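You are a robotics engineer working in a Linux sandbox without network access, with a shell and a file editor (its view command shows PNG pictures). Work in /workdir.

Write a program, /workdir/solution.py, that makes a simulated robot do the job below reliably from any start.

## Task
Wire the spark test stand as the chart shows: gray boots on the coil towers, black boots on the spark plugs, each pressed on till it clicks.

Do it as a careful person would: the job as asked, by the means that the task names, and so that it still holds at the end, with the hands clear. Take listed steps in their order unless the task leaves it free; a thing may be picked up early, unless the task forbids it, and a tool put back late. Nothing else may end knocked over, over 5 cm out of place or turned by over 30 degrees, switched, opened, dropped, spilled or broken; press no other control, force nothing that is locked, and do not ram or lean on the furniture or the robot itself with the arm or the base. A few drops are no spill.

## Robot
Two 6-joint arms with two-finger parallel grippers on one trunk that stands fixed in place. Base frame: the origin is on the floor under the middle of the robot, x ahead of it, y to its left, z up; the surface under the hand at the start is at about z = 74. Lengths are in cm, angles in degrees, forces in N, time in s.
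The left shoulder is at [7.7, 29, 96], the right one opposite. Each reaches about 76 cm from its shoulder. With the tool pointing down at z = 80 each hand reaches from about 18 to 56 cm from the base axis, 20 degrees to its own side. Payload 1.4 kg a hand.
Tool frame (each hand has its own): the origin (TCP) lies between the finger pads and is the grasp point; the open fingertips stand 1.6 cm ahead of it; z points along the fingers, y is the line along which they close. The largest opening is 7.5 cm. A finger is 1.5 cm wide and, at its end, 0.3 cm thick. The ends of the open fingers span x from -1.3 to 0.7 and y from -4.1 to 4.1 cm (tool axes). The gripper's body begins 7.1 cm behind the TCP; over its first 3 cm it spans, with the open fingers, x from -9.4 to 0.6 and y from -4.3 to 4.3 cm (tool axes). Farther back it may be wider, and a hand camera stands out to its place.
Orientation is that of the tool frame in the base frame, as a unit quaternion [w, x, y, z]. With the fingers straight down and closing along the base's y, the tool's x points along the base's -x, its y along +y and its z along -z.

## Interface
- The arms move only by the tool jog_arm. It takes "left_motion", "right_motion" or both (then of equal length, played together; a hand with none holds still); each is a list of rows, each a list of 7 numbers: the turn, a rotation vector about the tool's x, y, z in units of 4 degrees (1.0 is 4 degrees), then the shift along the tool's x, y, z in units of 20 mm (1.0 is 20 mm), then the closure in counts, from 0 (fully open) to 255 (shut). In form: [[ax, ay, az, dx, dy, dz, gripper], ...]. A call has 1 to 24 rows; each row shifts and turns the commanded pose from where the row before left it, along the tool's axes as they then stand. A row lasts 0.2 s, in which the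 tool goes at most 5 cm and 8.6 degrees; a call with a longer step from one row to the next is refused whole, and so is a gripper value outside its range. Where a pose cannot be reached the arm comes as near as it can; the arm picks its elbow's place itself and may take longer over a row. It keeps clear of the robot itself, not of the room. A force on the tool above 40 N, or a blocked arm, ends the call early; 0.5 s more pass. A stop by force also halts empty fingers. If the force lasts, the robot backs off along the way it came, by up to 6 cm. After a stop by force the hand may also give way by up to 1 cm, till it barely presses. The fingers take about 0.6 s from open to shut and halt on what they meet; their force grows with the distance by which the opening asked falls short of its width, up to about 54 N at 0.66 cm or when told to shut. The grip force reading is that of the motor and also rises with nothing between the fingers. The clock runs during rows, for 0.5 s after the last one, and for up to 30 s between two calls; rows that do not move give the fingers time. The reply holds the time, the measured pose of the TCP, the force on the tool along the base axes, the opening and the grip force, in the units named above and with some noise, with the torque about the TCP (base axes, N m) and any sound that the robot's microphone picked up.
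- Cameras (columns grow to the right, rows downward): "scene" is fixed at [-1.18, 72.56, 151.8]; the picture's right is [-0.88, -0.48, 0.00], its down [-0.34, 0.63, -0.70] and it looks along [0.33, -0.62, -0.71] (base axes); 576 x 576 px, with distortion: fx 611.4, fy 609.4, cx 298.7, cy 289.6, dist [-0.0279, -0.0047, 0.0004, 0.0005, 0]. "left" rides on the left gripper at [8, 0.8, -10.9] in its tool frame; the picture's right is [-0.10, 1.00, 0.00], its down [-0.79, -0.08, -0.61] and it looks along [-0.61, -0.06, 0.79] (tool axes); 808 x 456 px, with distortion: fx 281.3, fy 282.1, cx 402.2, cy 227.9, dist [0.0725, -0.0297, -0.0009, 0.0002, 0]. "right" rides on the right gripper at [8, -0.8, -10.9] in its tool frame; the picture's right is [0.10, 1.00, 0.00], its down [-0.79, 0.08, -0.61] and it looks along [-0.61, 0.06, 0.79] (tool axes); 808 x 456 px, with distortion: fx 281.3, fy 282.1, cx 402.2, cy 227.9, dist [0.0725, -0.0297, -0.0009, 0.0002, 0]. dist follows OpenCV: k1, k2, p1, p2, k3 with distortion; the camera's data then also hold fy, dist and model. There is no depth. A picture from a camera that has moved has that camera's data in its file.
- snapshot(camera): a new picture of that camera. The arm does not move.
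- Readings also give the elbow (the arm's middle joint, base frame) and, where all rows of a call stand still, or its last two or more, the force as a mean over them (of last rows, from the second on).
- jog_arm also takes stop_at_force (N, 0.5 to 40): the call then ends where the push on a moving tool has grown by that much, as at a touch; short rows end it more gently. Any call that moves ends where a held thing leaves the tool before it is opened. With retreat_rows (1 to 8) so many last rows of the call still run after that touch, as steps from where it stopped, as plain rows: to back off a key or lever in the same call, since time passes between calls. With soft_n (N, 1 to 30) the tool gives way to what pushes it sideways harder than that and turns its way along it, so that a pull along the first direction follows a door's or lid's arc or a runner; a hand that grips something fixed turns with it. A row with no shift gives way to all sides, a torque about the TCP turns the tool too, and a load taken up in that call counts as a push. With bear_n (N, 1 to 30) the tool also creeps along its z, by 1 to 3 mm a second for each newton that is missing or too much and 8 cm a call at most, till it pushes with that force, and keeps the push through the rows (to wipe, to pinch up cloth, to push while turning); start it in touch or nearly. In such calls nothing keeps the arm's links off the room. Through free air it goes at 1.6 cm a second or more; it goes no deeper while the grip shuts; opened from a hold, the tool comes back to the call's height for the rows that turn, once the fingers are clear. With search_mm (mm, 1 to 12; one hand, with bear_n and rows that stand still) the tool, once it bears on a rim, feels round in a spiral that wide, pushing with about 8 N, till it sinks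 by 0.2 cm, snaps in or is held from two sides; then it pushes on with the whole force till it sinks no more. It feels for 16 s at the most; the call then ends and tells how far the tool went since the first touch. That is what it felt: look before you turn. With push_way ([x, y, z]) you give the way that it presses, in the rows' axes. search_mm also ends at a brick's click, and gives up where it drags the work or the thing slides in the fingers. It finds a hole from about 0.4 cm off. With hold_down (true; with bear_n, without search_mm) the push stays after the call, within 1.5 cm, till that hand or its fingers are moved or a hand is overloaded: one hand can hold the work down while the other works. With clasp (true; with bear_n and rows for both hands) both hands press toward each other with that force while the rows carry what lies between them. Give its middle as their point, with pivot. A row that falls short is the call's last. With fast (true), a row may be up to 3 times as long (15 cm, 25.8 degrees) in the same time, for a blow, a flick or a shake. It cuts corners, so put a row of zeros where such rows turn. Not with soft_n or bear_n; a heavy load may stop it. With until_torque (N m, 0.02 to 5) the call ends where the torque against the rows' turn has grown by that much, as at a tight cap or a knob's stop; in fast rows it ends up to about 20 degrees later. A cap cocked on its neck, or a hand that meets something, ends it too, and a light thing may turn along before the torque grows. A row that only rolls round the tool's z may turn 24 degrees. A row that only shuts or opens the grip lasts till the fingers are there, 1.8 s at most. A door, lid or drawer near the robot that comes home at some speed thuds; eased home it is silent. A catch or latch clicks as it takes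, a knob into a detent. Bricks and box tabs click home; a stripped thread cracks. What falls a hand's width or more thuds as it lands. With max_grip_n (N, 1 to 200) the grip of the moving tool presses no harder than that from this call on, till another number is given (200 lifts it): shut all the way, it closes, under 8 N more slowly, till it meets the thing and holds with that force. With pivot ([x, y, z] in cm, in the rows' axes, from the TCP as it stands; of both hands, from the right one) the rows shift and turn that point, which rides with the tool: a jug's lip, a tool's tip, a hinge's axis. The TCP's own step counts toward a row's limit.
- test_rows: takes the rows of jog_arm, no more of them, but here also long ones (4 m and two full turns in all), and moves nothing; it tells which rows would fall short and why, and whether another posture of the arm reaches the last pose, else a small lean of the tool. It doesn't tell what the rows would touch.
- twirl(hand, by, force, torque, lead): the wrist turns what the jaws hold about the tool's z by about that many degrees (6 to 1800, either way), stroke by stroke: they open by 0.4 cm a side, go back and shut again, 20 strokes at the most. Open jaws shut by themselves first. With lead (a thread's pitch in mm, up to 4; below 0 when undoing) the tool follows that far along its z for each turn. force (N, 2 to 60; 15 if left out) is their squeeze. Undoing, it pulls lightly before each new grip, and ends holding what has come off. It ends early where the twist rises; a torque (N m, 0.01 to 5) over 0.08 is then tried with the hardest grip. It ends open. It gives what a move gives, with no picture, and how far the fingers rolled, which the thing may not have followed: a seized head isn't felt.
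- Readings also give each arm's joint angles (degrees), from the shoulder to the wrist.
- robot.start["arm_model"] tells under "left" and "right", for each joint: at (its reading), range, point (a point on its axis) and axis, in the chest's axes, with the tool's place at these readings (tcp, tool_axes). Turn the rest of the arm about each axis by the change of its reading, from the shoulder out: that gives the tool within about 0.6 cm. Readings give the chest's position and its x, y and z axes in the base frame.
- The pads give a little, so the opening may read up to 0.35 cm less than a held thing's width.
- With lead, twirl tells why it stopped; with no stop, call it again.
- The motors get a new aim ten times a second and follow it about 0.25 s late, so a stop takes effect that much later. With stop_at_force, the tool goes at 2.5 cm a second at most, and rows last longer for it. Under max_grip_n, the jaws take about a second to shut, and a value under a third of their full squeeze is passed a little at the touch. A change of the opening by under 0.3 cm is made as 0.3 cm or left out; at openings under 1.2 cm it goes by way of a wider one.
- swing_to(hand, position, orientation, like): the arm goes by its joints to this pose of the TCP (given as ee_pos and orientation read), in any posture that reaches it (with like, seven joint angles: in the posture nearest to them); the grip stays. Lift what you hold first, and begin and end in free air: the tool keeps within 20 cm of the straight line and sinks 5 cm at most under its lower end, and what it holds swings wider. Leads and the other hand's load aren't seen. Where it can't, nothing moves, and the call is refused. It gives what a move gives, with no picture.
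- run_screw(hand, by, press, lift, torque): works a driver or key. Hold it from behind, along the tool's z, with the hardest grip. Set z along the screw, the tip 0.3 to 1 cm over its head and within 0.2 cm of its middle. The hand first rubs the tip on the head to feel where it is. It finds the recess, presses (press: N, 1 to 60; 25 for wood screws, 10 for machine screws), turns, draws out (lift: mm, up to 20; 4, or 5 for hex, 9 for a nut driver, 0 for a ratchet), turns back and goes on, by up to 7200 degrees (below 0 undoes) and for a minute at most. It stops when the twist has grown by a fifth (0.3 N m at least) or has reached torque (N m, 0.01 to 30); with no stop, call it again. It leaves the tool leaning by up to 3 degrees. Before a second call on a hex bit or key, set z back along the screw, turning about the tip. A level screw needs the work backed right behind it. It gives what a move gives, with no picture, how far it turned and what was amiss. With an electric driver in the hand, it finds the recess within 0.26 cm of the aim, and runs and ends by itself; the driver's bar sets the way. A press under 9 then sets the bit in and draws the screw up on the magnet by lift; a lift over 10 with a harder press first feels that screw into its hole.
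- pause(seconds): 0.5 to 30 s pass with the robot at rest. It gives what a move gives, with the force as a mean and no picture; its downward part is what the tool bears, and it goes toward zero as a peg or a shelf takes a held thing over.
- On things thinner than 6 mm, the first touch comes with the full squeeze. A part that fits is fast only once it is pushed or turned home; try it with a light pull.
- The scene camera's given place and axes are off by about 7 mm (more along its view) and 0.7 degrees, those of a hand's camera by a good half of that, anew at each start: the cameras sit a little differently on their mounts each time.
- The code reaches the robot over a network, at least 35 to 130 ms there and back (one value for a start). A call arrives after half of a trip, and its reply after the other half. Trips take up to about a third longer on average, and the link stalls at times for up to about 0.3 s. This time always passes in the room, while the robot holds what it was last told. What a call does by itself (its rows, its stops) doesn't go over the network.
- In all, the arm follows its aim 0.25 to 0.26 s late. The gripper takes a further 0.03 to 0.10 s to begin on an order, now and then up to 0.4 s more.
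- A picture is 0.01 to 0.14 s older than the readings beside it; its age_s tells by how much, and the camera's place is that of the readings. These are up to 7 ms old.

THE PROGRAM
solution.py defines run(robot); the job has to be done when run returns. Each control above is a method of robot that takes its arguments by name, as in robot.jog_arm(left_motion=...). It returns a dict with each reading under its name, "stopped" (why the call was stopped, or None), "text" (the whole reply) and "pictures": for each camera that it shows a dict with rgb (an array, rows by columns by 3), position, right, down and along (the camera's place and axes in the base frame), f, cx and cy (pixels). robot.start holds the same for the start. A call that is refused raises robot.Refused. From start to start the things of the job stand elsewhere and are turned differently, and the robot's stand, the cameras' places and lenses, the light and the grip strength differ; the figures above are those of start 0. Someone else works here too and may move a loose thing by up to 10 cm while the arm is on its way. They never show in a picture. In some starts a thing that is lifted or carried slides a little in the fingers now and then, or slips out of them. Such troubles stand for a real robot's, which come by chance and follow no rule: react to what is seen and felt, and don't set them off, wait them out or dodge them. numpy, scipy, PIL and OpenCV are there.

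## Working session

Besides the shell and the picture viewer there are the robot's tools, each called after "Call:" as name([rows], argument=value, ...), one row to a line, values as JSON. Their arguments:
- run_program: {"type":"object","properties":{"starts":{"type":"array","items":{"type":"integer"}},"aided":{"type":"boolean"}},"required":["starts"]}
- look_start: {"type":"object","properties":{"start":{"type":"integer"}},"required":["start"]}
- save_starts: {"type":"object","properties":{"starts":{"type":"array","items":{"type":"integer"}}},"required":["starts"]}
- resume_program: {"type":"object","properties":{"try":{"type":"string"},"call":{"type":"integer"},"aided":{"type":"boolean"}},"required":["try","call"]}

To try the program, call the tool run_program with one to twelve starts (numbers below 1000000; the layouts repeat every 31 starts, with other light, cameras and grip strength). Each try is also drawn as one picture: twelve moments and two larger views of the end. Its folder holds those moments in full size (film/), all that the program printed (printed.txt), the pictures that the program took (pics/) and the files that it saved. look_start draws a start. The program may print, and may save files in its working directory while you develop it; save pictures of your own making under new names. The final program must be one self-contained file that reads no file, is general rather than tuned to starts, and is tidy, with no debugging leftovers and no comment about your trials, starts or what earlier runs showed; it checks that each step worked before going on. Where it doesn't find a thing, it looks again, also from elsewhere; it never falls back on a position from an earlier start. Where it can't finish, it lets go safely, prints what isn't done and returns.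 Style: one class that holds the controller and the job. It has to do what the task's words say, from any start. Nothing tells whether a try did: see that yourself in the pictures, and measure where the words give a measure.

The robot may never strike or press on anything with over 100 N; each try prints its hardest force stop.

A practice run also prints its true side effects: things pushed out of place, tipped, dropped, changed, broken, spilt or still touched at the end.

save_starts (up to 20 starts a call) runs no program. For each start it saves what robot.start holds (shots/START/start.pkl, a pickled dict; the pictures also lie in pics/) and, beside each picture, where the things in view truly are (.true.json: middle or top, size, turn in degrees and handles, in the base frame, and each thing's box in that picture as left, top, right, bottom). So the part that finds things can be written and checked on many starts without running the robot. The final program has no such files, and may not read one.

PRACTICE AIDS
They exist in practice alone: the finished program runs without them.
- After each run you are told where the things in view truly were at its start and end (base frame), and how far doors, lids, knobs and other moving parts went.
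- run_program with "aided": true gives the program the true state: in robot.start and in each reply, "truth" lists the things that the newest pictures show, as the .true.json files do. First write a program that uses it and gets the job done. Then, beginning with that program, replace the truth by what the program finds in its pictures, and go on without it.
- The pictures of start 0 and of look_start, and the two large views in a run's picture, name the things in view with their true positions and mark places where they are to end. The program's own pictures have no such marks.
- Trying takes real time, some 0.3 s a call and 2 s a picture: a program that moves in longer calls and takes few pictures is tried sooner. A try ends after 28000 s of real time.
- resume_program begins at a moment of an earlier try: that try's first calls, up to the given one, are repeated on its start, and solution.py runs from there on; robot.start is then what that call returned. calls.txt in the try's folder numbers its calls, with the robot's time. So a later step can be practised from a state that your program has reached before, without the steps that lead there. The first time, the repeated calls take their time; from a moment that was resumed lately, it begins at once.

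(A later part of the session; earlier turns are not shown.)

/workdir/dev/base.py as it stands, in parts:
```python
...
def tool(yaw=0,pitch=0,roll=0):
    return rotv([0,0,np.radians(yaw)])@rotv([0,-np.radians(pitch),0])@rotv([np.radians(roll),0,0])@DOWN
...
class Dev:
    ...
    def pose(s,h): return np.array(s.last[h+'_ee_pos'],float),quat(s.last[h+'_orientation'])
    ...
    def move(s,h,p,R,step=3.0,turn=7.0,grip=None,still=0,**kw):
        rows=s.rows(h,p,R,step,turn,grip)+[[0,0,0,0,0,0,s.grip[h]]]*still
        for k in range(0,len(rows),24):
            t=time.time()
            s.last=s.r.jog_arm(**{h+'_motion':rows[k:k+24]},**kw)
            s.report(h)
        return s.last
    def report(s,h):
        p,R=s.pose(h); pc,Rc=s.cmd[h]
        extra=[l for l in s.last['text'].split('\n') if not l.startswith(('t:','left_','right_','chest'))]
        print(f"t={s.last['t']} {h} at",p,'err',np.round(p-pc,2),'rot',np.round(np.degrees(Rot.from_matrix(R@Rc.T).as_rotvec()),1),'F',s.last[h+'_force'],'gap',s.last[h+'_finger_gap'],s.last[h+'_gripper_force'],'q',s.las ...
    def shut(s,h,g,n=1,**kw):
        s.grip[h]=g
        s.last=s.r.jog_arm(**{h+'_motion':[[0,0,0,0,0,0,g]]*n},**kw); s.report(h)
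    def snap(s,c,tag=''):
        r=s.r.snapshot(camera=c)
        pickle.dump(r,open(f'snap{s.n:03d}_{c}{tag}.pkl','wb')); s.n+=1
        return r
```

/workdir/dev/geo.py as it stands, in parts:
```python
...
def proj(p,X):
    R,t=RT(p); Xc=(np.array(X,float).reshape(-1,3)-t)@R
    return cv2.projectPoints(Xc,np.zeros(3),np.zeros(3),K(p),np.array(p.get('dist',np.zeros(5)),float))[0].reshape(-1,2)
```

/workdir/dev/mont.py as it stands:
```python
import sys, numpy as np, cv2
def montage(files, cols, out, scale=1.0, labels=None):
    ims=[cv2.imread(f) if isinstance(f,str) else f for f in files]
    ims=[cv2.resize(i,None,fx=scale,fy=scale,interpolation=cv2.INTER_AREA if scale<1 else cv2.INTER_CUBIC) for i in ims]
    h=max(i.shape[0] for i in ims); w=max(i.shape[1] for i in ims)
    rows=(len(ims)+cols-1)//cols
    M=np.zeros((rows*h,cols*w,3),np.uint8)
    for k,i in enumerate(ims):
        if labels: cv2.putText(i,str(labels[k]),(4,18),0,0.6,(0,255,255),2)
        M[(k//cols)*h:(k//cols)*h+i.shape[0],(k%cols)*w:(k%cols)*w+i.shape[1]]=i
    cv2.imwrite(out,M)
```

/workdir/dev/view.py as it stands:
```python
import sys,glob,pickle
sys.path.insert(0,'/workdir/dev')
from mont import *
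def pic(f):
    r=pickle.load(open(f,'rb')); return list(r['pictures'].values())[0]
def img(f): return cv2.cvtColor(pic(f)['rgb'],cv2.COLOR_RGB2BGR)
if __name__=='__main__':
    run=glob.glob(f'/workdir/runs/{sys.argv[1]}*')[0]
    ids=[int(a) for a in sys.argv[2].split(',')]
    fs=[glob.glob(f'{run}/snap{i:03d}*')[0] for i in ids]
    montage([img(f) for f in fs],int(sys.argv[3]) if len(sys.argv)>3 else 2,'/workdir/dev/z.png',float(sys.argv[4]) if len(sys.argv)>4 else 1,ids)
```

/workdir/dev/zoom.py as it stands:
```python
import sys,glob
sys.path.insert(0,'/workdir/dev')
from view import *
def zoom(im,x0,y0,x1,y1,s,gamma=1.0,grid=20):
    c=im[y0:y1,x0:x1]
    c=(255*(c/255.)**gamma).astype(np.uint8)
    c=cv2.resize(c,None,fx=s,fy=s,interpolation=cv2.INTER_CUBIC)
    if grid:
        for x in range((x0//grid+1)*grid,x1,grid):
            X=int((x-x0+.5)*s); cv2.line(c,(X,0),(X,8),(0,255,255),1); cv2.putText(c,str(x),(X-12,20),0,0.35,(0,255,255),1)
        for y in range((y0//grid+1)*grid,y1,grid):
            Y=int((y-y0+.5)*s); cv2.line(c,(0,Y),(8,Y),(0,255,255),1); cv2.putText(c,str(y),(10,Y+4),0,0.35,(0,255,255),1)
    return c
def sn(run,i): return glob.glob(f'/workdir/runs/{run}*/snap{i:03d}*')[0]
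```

View /workdir/dev/z.png

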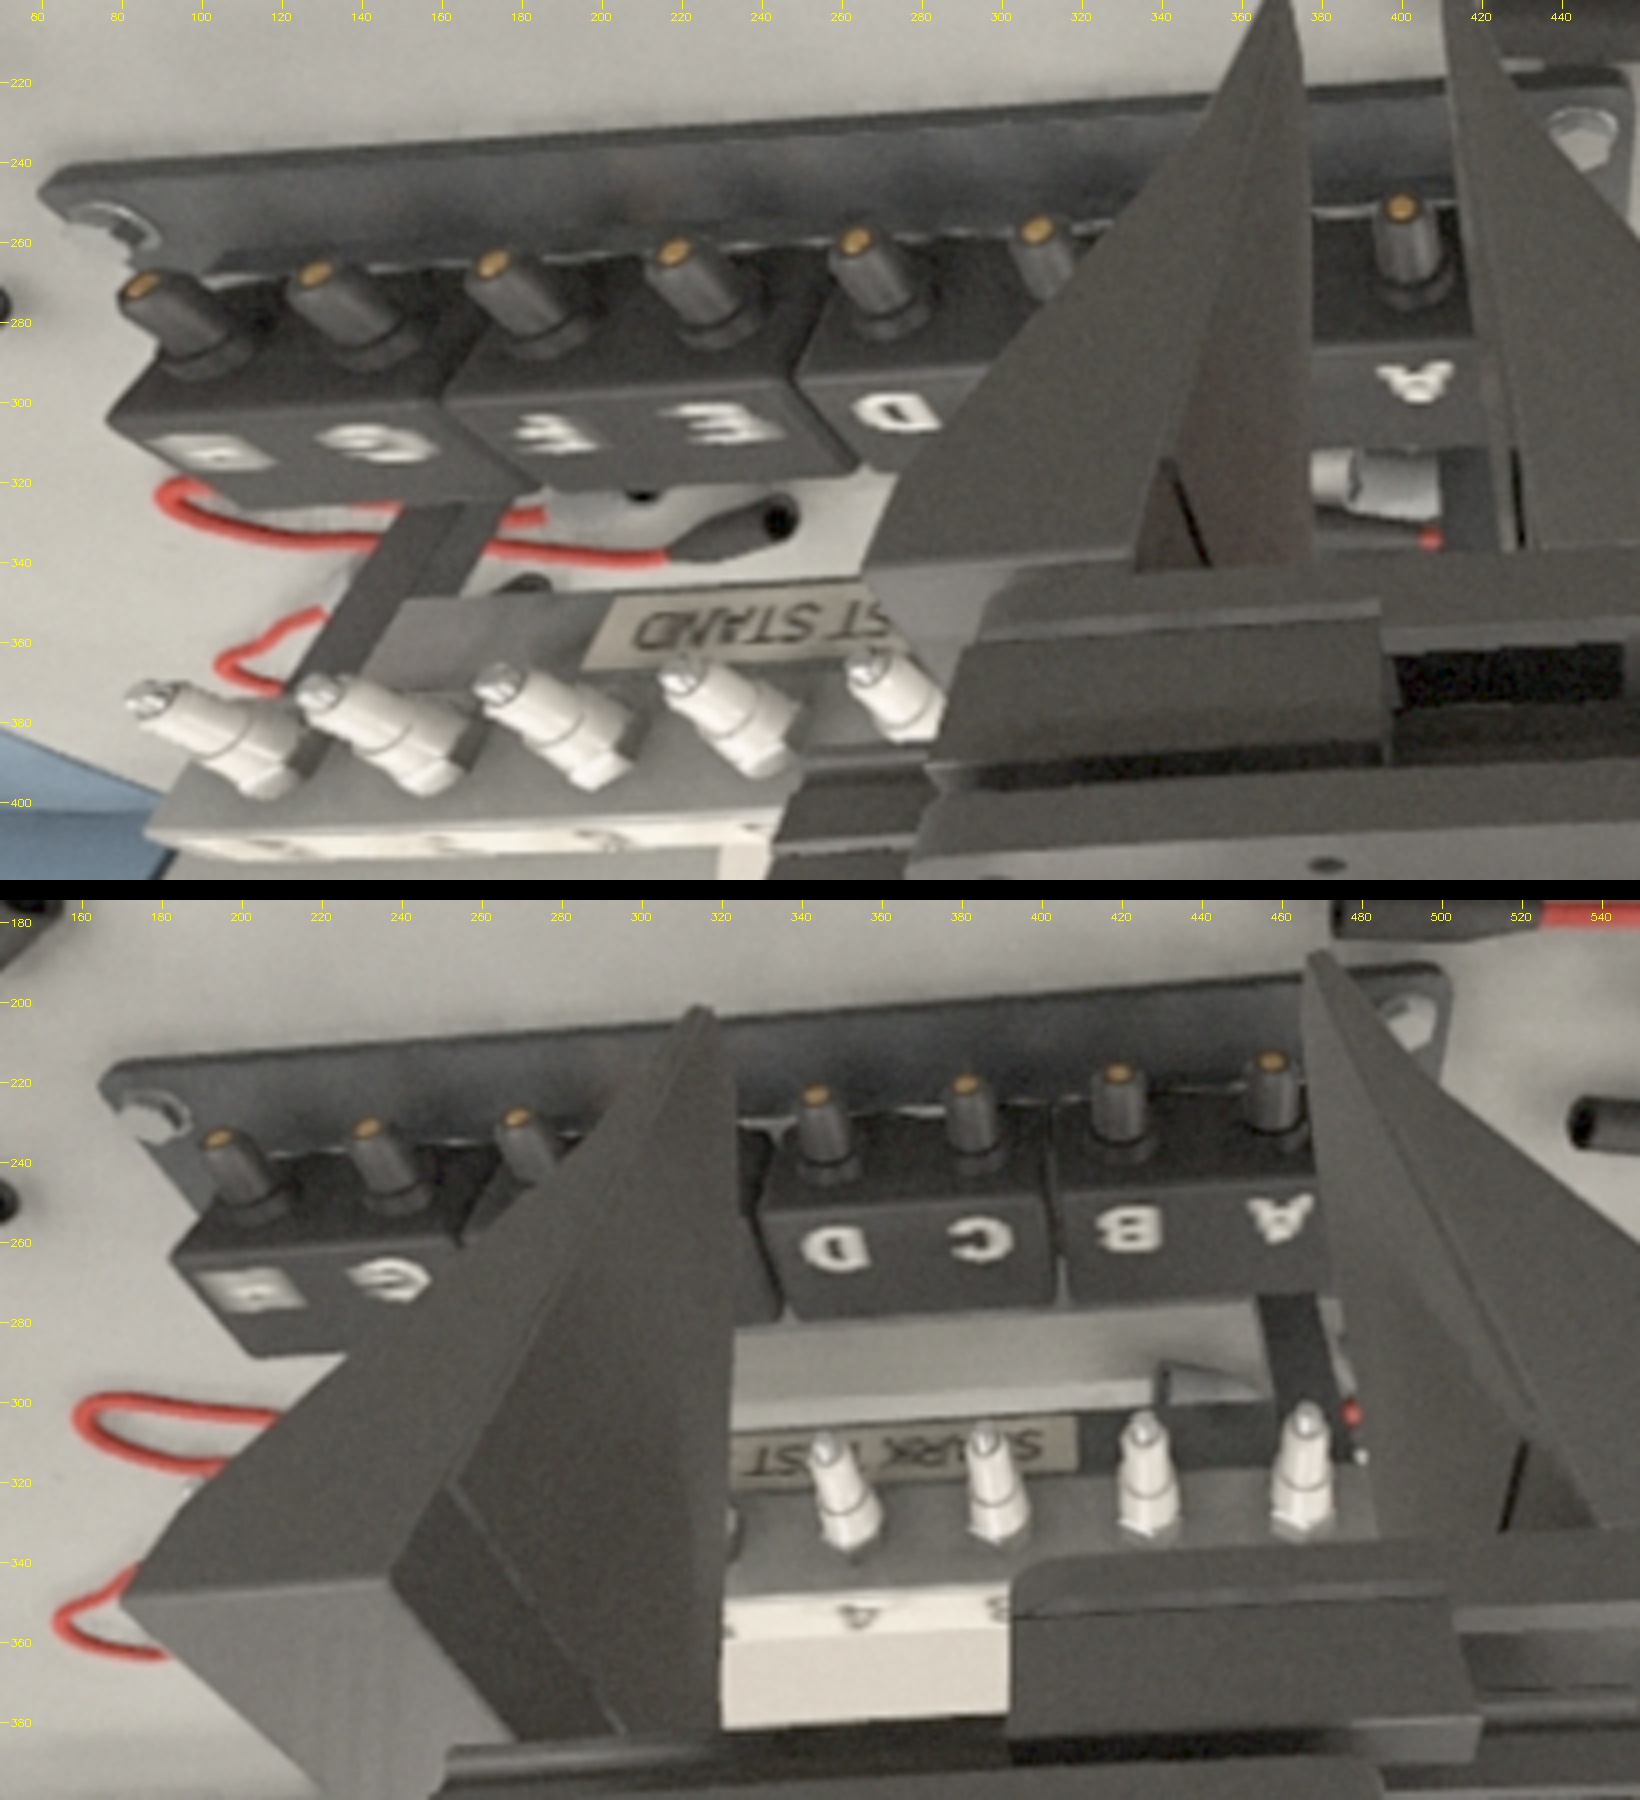

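```bash
cd /workdir && cat > dev/ba0.py <<'EOF'
import sys; sys.path.insert(0,'/workdir/dev')
from zoom import *; from geo import *
from scipy.optimize import least_squares
V={5:((40,130,0),dict(t0=(1336,110),t1=(1171,122),t2=(1006,135),t3=(842,146),t4=(676,157),t5=(512,168),t6=(349,180),t7=(192,192),
 l0=(1347,288),l1=(1185,301),l2=(1019,311),l3=(859,322),l4=(692,334),l5=(533,345),l6=(365,356),l7=(208,366),b0=(1508,109),b2=(1529,446),
 p0=(1343,474),p1=(1157,488),p3=(790,512),p4=(606,522),p5=(424,535),p6=(250,545),p7=(85,553),d0=(1367,715),d1=(1195,725),d5=(498,769),d6=(335,780),d7=(169,787),
 c0=(1497,672),c1=(38,752),k1=(122,322),m1=(228,467))),
14:((265,175,900),dict(t7=(260,1073),t6=(445,1086),t5=(623,1099),t4=(799,1111),t3=(971,1123),t2=(1143,1135),t1=(1314,1147),t0=(1484,1159),
 l7=(253,1262),l6=(433,1272),l5=(607,1284),l4=(783,1292),l1=(1288,1324),l0=(1455,1334),b1=(102,1036),b0=(1548,1141),p7=(212,1503),p6=(414,1511),p5=(608,1518),p4=(793,1525),p0=(1527,1570),d5=(578,1723),d4=(755,1730),c1=(128,1661),c0=(1563,1738),k0=(1542,1300))),
10:((50,200,0),dict(t7=(141,287),t6=(316,274),t5=(494,263),t4=(675,252),t3=(856,241),t2=(1037,230),t0=(1402,207),l7=(207,452),l6=(378,444),l5=(555,434),l4=(724,424),l3=(898,414),l0=(1416,382),b0=(1584,150),
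 p7=(142,702),p6=(315,694),p5=(493,687),p4=(677,677),p3=(862,670),c1=(145,833),k1=(106,420))),
2:((140,175,900),dict(t7=(218,1139),t6=(368,1128),t5=(518,1117),t3=(815,1095),t2=(966,1084),t1=(1118,1072),t0=(1271,1061),l7=(253,1291),l6=(390,1281),l3=(836,1249),l2=(983,1240),l1=(1130,1229),l0=(1280,1218),b1=(150,1122),
 p3=(824,1446),p2=(985,1437),p1=(1143,1427),p0=(1307,1418),d3=(857,1616),k1=(170,1256),m1=(252,1358)))}
names=['pitch','zt','xl','zl','xb0','xb1','yb','xp','zp','xd','zd','xc','yc','xk','yk','xm']
x0=[3.8,3,3,4.5,0,9.5,18.5,4.5,10,9,11,8,16,2,15,6]
def pt(n,g):
    i=int(n[1]); y=(3.5-i)*g['pitch']; sg=1 if i%2==0 else -1
    return {'t':(0,y,g['zt']),'l':(g['xl'],y,g['zl']),'b':(g['xb0'] if i<2 else g['xb1'],sg*g['yb'],1.1),'p':(g['xp'],y,g['zp']),'d':(g['xd'],y,g['zd']),'c':(g['xc'],sg*g['yc'],g['zd']),'k':(g['xk'],sg*g['yk'],g['zl']),'m':(g['xm'],sg*g['yk'],g['zl'])}[n[0]]
P={v:pic(sn('004',v)) for v in V}
def res(x,show=False):
    g=dict(zip(names,x)); S=x[len(names):len(names)+3]; out=[]
    Rs=Rot.from_rotvec([0,0,S[2]]).as_matrix()
    for k,(v,((ox,oy,dy),obs)) in enumerate(V.items()):
        c=x[len(names)+3+6*k:][:6]; p=dict(P[v]); R,t=RT(p); R=Rot.from_rotvec(c[:3]).as_matrix()@R
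        p.update(right=R[:,0],down=R[:,1],along=R[:,2],position=t+c[3:])
        X=np.array([pt(n,g) for n in obs])@Rs.T+[S[0],S[1],74]
        u=np.array([((a+.5)/4-.5+ox,(b-dy+.5)/4-.5+oy) for a,b in obs.values()])
        e=proj(p,X)-u
        if show: print(v,np.round(np.degrees(c[:3]),2),np.round(c[3:],2),np.round(np.sqrt((e**2).mean()),2),{n:np.round(q,1).tolist() for n,q in zip(obs,e) if abs(q).max()>.8})
        out+=[e.ravel()/.4,c[:3]/.06,c[3:]/1.0]
    return np.concatenate(out)
s=least_squares(res,x0+[42,-6.5,0]+[0]*24)
res(s.x,True); print({n:round(float(v),2) for n,v in zip(names,s.x)},s.x[len(names):][:3])
EOF
python3 dev/ba0.py
```

```text
5 [0.03 0.8  0.12] [ 0.35  0.09 -0.24] 0.86 {'l0': [0.9, -0.1], 'l5': [-1.0, -0.1], 'b0': [1.2, 0.6], 'b2': [1.1, -0.1], 'p7': [-1.6, 1.2], 'd0': [0.8, 0.4], 'd5': [0.9, 0.2], 'c0': [-5.5, -1.4], 'm1': [-0.9, -0.1]}
14 [ 0.3   0.99 -0.45] [-0.19  0.03 -0.39] 1.28 {'t7': [1.2, 0.8], 't0': [1.2, -0.1], 'l7': [1.2, -0.2], 'l4': [-1.4, -0.2], 'l1': [-1.2, -0.1], 'l0': [-1.0, 0.1], 'b1': [2.6, 0.9], 'b0': [1.3, -0.7], 'p7': [2.0, -0.3], 'd5': [0.4, -1.7], 'd4': [-0.7, -1.7], 'c1': [-6.4, 3.3]}
10 [0.08 1.08 0.56] [-0.24 -0.04  0.35] 0.5 {'l5': [-1.7, 0.2], 'p3': [0.5, -0.9], 'k1': [-0.0, 0.8]}
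2 [0.17 1.   0.6 ] [ 0.08 -0.08  0.23] 0.4 {'l7': [-0.9, -0.2], 'l6': [1.5, -0.3]}
{'pitch': 4.02, 'zt': 3.73, 'xl': 3.8, 'zl': 5.67, 'xb0': 1.11, 'xb1': 11.28, 'yb': 18.26, 'xp': 6.22, 'zp': 10.23, 'xd': 11.82, 'zd': 11.57, 'xc': 10.52, 'yc': 16.57, 'xk': 2.42, 'yk': 15.44, 'xm': 6.58} [ 4.05196329e+01 -6.38924029e+00  4.84285971e-04]
```

```bash
cd /workdir && python3 -c "
import sys; sys.path.insert(0,'dev')
from zoom import *; from geo import *
p=pic(sn('004',5)); print(onz(p,[(407,67),(455,70),(394,121),(446,122)],75))
p=pic(sn('004',8)); print(onz(p,[(442,161),(498,163)],75))
"
python3 - <<'EOF'
import re
s=open('/workdir/dev/base.py').read()
s=s.replace("""            s.report(h)
        return s.last""","""            s.report(h)
            if s.last['stopped'] or 'out of reach' in s.last['text']:
                s.cmd[h]=s.pose(h); break
        return s.last""")
s=s.replace("""if not l.startswith(('t:','left_','right_','chest'))]""","""if not l.startswith(('t:','left_','right_','chest')) and 'joints allow' not in l]""")
s=s.replace(""",list(s.last.get('pictures',{})))""",")")
s=s.replace("""        pickle.dump(r,""","""        r['read']={k:v for k,v in s.last.items() if k!='pictures'}
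        pickle.dump(r,""")
open('/workdir/dev/base.py','w').write(s)
EOF
cat > dev/e2.py <<'EOF'
def run(robot):
    d=Dev(robot)
    d.move('right',[30,-18,88],tool(20,20))
    R=tool(-92,30); B=np.array([34.6,13.3,75.0])
    d.move('left',B+[0,0,12],R,grip=130)
    d.move('left',B+[0,0,4],R,still=2); d.snap('left')
    d.move('left',B+[0,0,1.0],R,step=1,still=2); d.snap('left')
    d.shut('left',255); d.snap('left')
    for z in (6,14,24):
        d.move('left',B+[0,0,z],R,still=3); d.snap('left'); d.snap('right'); d.snap('scene')
    R=tool(0,30)
    d.move('left',[30,7.6,97],R,still=3); d.snap('left'); d.snap('right'); d.snap('scene')
    d.move('left',[30,7.6,87],R,still=3); d.snap('left'); d.snap('right'); d.snap('scene')
    d.move('left',[35,7.6,78.7],R,still=3); d.snap('left'); d.snap('right'); d.snap('scene')
    d.move('left',[37.5,7.6,78.7],R,still=3); d.snap('left'); d.snap('right')
EOF
cat dev/base.py dev/e2.py > solution.py
```

```text
[[33.59790466 11.28380158 75.        ]
 [34.24684193 15.60582104 75.        ]
 [38.00216756  9.62334252 75.        ]
 [38.56273328 14.76095877 75.        ]]
[[34.12801686 11.35505567 75.        ]
 [34.7373885  15.56582261 75.        ]]
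```

Call:
run_program(starts=[1])

```text
start 1: the program ran to its end; ended at 25 s after 35 calls; force stops 0; side effects: ht lead a is still touched; picture: runs/005_start1/film.png
truly, at the start (base frame, cm): red ignition lead middle [38.1, 23.1, 74.5]; gray boot middle [34.6, 13.7, 75.0], turned 18.0 degrees; black boot middle [38.9, 12.6, 74.9], turned 98.0 degrees; red ignition lead middle [38.6, -36.0, 74.5]; gray boot middle [32.9, -28.1, 75.0], turned 51.0 degrees; black boot middle [36.5, -25.5, 74.9], turned 58.0 degrees; red ignition lead middle [47.1, 30.9, 74.5]; gray boot middle [42.9, 21.7, 75.0], turned 14.0 degrees; black boot middle [47.2, 20.3, 74.9], turned 95.0 degrees; red ignition lead middle [46.8, -44.2, 74.5]; gray boot middle [41.9, -35.4, 75.0], turned -168.0 degrees; black boot middle [46.0, -33.7, 74.9], turned 35.0 degrees; red ignition lead middle [63.7, 14.8, 75.0]; gray boot middle [58.9, 6.7, 75.1], turned 1.0 degrees; black boot middle [62.6, 4.2, 74.9], turned 17.0 degrees; red ignition lead middle [59.1, -28.8, 74.5]
truly, at the end (base frame, cm): red ignition lead middle [26.7, 9.5, 75.4]; gray boot middle [37.1, 7.5, 77.8], turned 172.0 degrees; black boot middle [35.9, 15.3, 74.9], turned 107.0 degrees; red ignition lead middle [38.6, -36.0, 74.5]; gray boot middle [32.9, -28.1, 75.0], turned 51.0 degrees; black boot middle [36.5, -25.5, 74.9], turned 58.0 degrees; red ignition lead middle [47.1, 30.9, 74.5]; gray boot middle [42.9, 21.7, 75.0], turned 14.0 degrees; black boot middle [47.2, 20.3, 74.9], turned 95.0 degrees; red ignition lead middle [46.8, -44.2, 74.5]; gray boot middle [41.9, -35.4, 75.0], turned -168.0 degrees; black boot middle [46.0, -33.7, 74.9], turned 35.0 degrees; red ignition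 lead middle [63.7, 14.8, 75.0]; gray boot middle [58.9, 6.7, 75.1], turned 1.0 degrees; black boot middle [62.6, 4.2, 74.9], turned 17.0 degrees; red ignition lead middle [59.1, -28.8, 74.5]
t=1.6 right at [ 30.01 -17.84  88.  ] err [0.01 0.16 0.  ] rot [ 0.5 -0.  -0.2] F [0.2, -0.6, 2.7] gap 7.5 0.0 q [27.0, -5.0, 0.0, 132.6, 32.3, 92.0, 6.9] None []
t=5.2 left at [34.56 13.41 87.03] err [-0.04  0.11  0.03] rot [ 0.1 -0.1  0.2] F [-5.8, 1.0, 0.2] gap 3.7 0.2 q [22.9, 10.8, 0.0, 118.8, 38.7, 62.3, -66.1] None []
t=6.7 left at [34.61 13.29 79.03] err [ 0.01 -0.01  0.03] rot [ 0.1 -0.1  0. ] F [-0.2, -0.6, 0.2] gap 3.7 0.0 q [23.1, 21.6, 0.0, 126.6, 20.0, 62.3, -66.1] None []
t=8.3 left at [34.67 13.42 76.07] err [0.07 0.12 0.07] rot [ 0.2 -0.  -0. ] F [0.1, -0.8, 2.4] gap 3.7 0.2 q [22.8, 26.9, 0.0, 127.9, 13.6, 62.3, -66.3] None []
t=9.3 left at [34.73 13.36 76.03] err [0.13 0.06 0.03] rot [ 0.2 -0.2  0. ] F [2.5, -0.6, -0.5] gap 1.22 52.4 q [23.0, 27.0, 0.0, 127.9, 13.4, 62.4, -66.2] None []
t=11.0 left at [34.72 13.45 81.02] err [0.12 0.15 0.02] rot [0.3 0.1 0.1] F [-1.5, 0.4, -2.5] gap 1.22 53.2 q [22.8, 18.7, 0.0, 124.8, 25.1, 62.3, -66.3] None []
t=12.9 left at [34.63 13.5  88.86] err [ 0.03  0.2  -0.14] rot [ 0.2 -0.  -0. ] F [1.4, -0.4, -1.1] gap 1.22 53.2 q [22.7, 9.4, 0.0, 116.0, 43.1, 62.3, -66.4] None []
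t=15.1 left at [34.67 13.48 98.88] err [ 0.07  0.18 -0.12] rot [0.3 0.1 0.1] F [0.7, -0.9, -1.6] gap 1.22 52.6 q [22.7, 5.7, 0.0, 97.0, 66.0, 62.3, -66.4] None []
t=19.3 left at [30.11  7.66 97.04] err [0.11 0.06 0.04] rot [-0.4  0.1  0. ] F [-1.8, 1.8, -0.8] gap 1.22 53.2 q [48.6, -0.3, 0.0, 108.2, 51.0, 111.8, 44.6] None []
t=21.4 left at [29.95  7.66 87.12] err [-0.05  0.06  0.12] rot [-0.3  0.1  0.2] F [-1.2, -0.3, 1.6] gap 1.22 53.1 q [48.8, 5.6, 0.0, 125.6, 28.0, 111.9, 45.0] None []
t=23.6 left at [34.81  7.73 78.67] err [-0.19  0.13 -0.03] rot [0.  0.1 0.4] F [-2.2, 1.9, 0.1] gap 1.22 52.8 q [42.5, 23.5, 0.0, 126.1, 7.5, 109.7, 38.7] None []
t=25.1 left at [37.41  7.68 78.81] err [-0.09  0.08  0.11] rot [-0.3 -0.1  0.3] F [-1.3, 1.1, 0.3] gap 1.22 53.1 q [39.6, 26.4, 0.0, 121.3, 8.3, 108.6, 35.9] None []
```

```bash
cd /workdir; ls runs; python3 dev/view.py 005 0,1,2,3,6,7,9,10
```

```text
002_start1
004_start1
005_start1
```

View /workdir/dev/z.png

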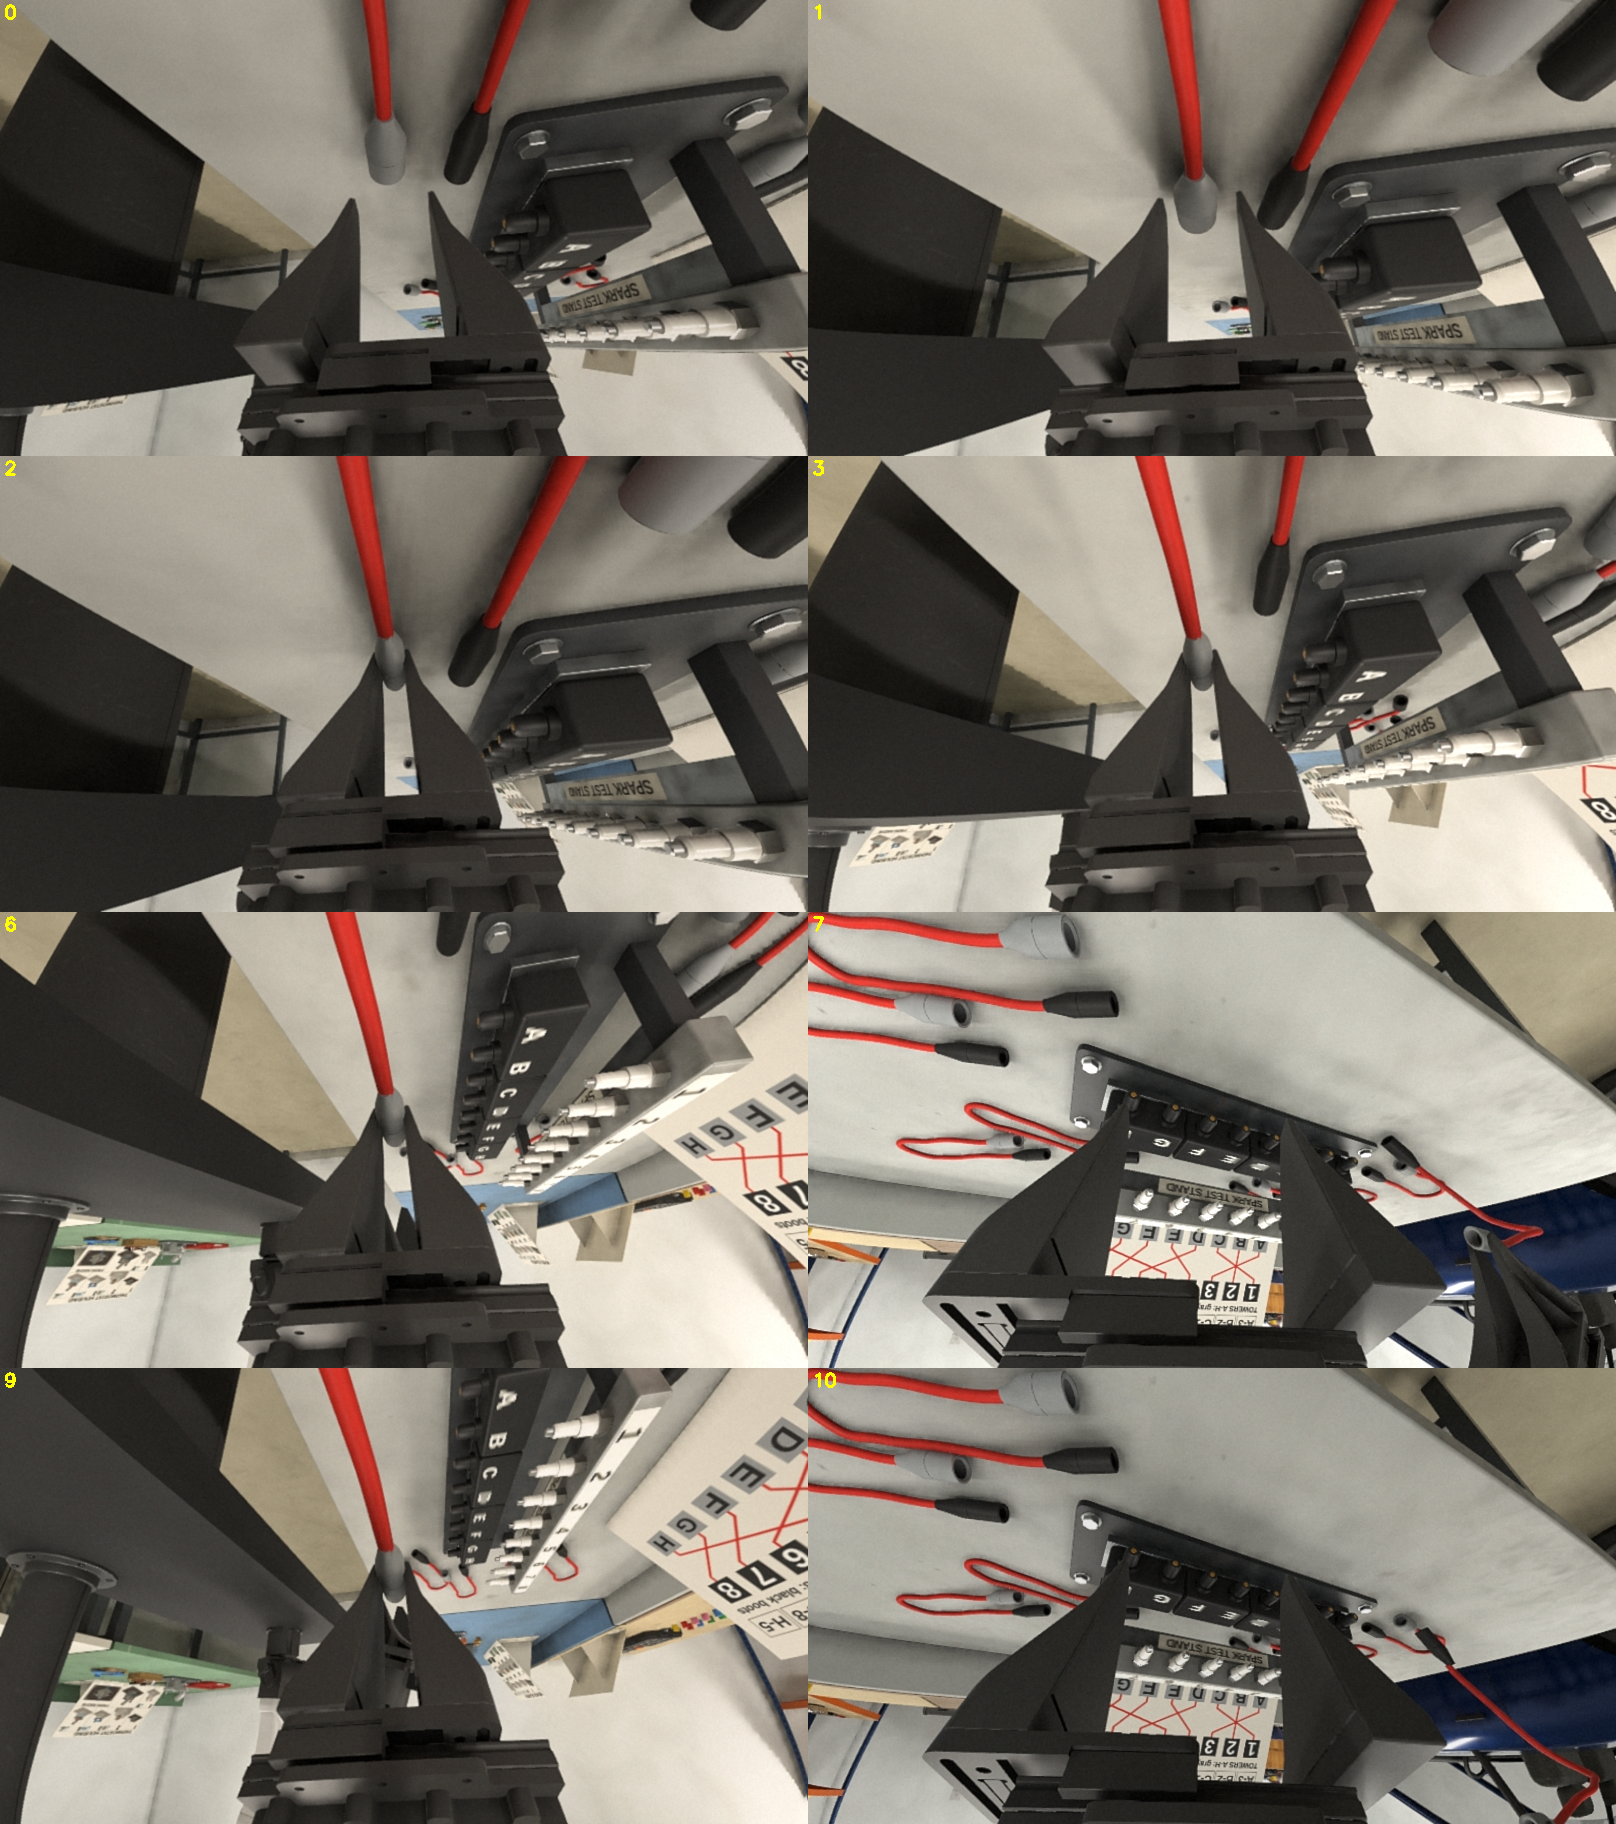

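```bash
cd /workdir; python3 -c "
import sys; sys.path.insert(0,'dev')
from zoom import *
montage([zoom(img(sn('005',i)),120,180,460,560,1.5,1,0) for i in (5,8,11,14,17,20)],3,'dev/z.png')
montage([img(sn('005',i)) for i in (13,16,18,19,21,22)],2,'dev/z2.png',1,(13,16,18,19,21,22))
"
```

```text
(no output)
```

View /workdir/dev/z.png

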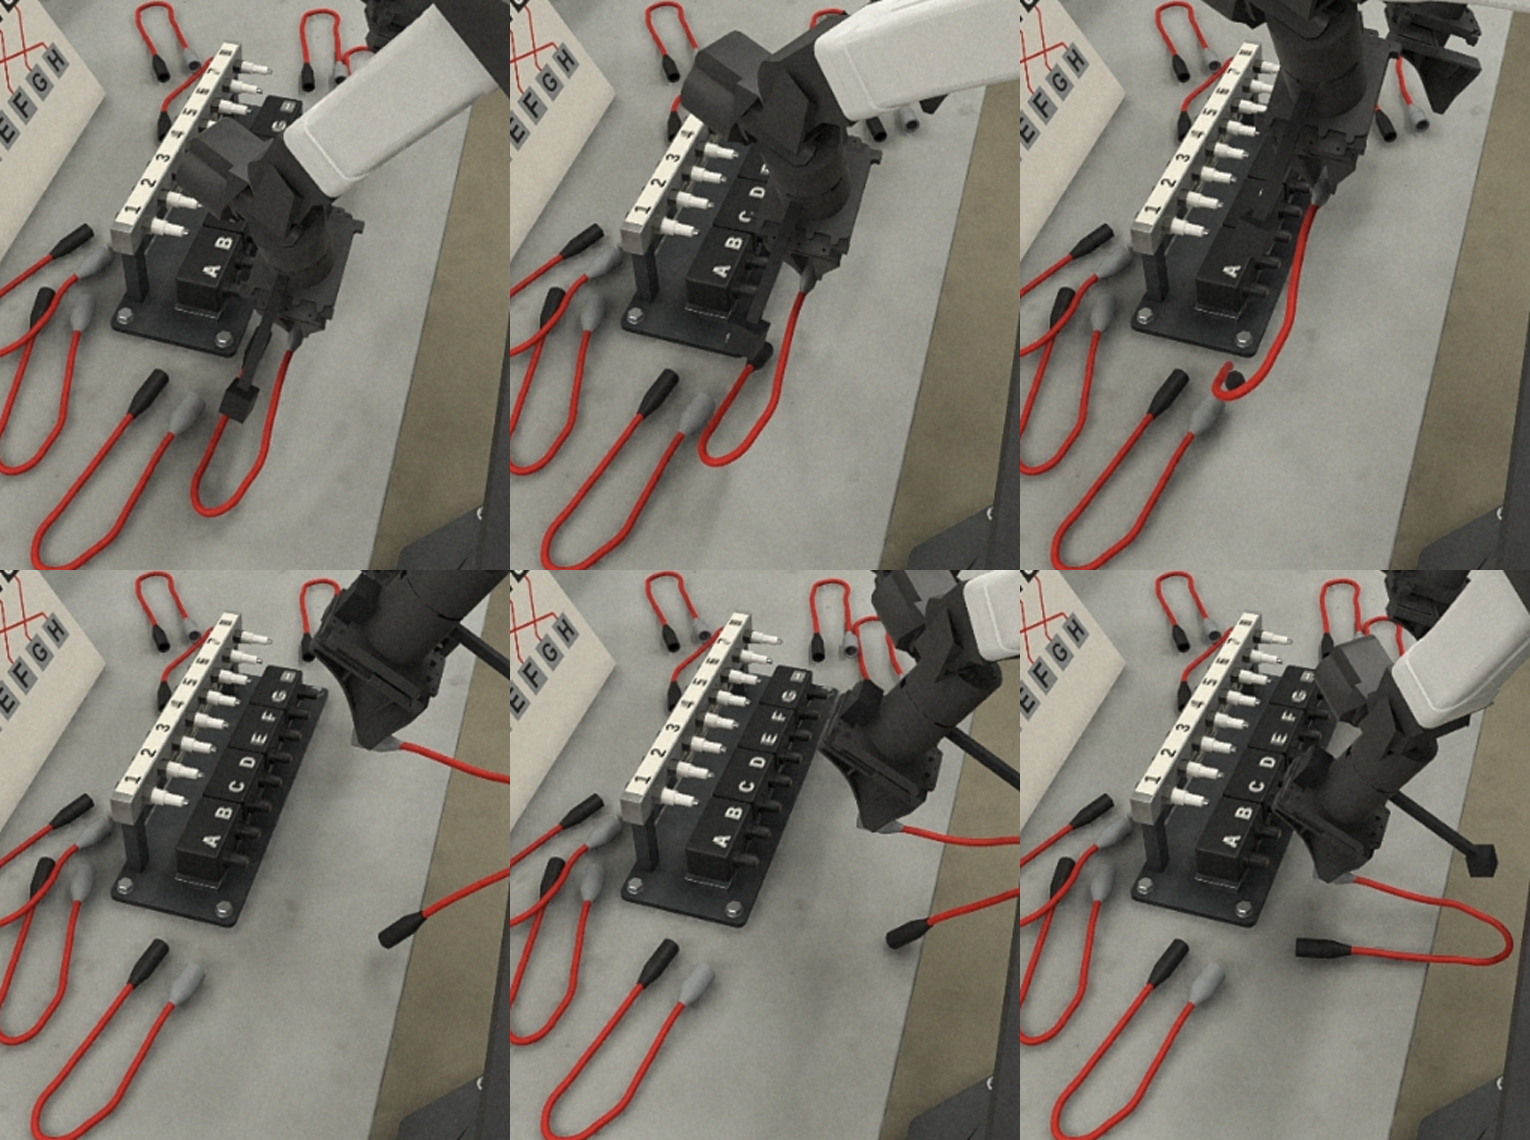

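View /workdir/dev/z2.png

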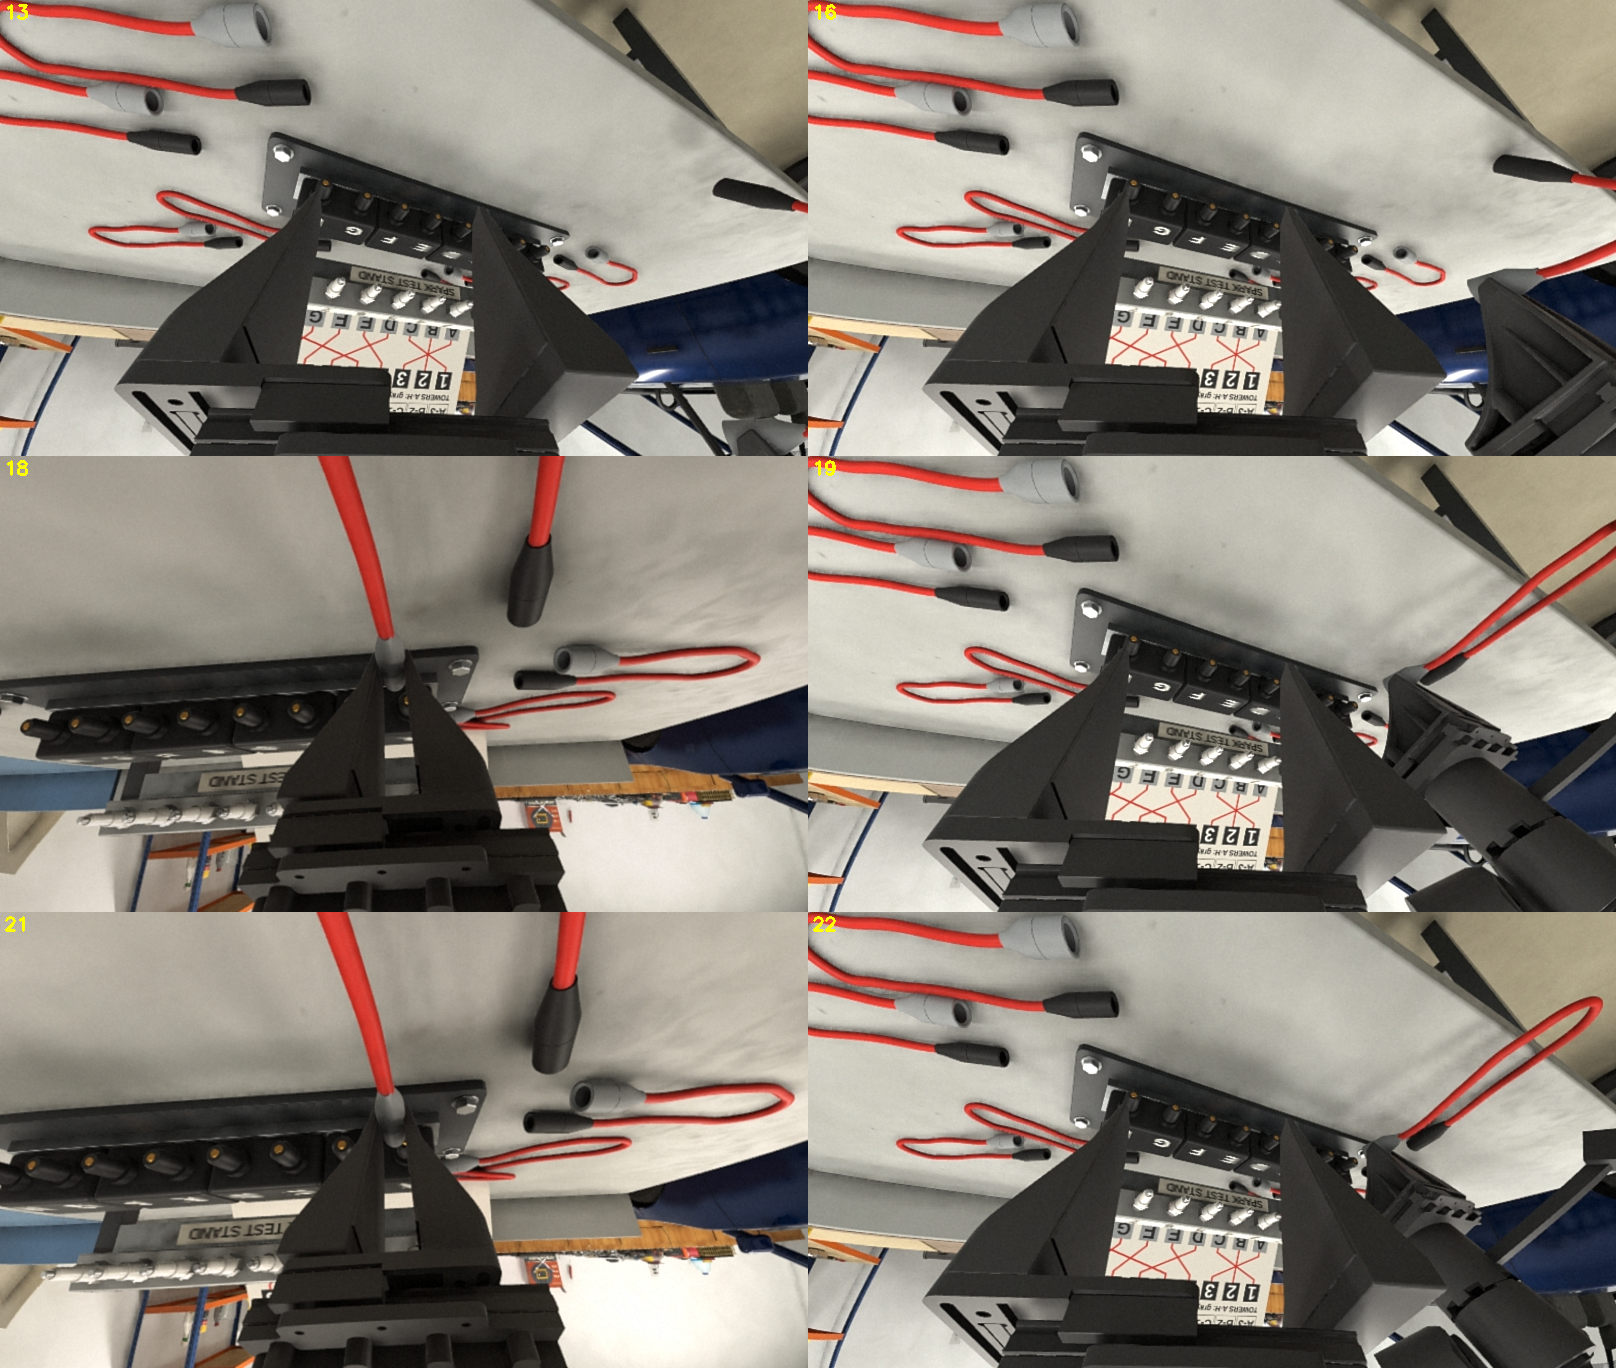

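```bash
cd /workdir; cat > dev/e3.py <<'EOF'
def run(robot):
    print(robot.start.keys())
    d=Dev(robot)
    R=tool(0,30); d.cmd['left']=(np.array([37.5,7.6,78.7]),R); d.grip['left']=255
    for x in np.arange(38,42.1,0.4):
        d.move('left',[x,7.6,78.7],R,still=2)
        if abs(x-39.2)<.1 or abs(x-40.4)<.1: d.snap('left')
        if 'click' in d.last['text'] or d.last['stopped']: break
    print(d.last['text'])
    d.snap('left'); d.snap('scene'); d.snap('right')
EOF
cat dev/base.py dev/e3.py > solution.py; tail -5 runs/005_start1/calls.txt
```

```text
31 23.7 s snapshot
32 23.8 s snapshot
33 25.1 s jog_arm
34 25.2 s snapshot
35 25.3 s snapshot
```

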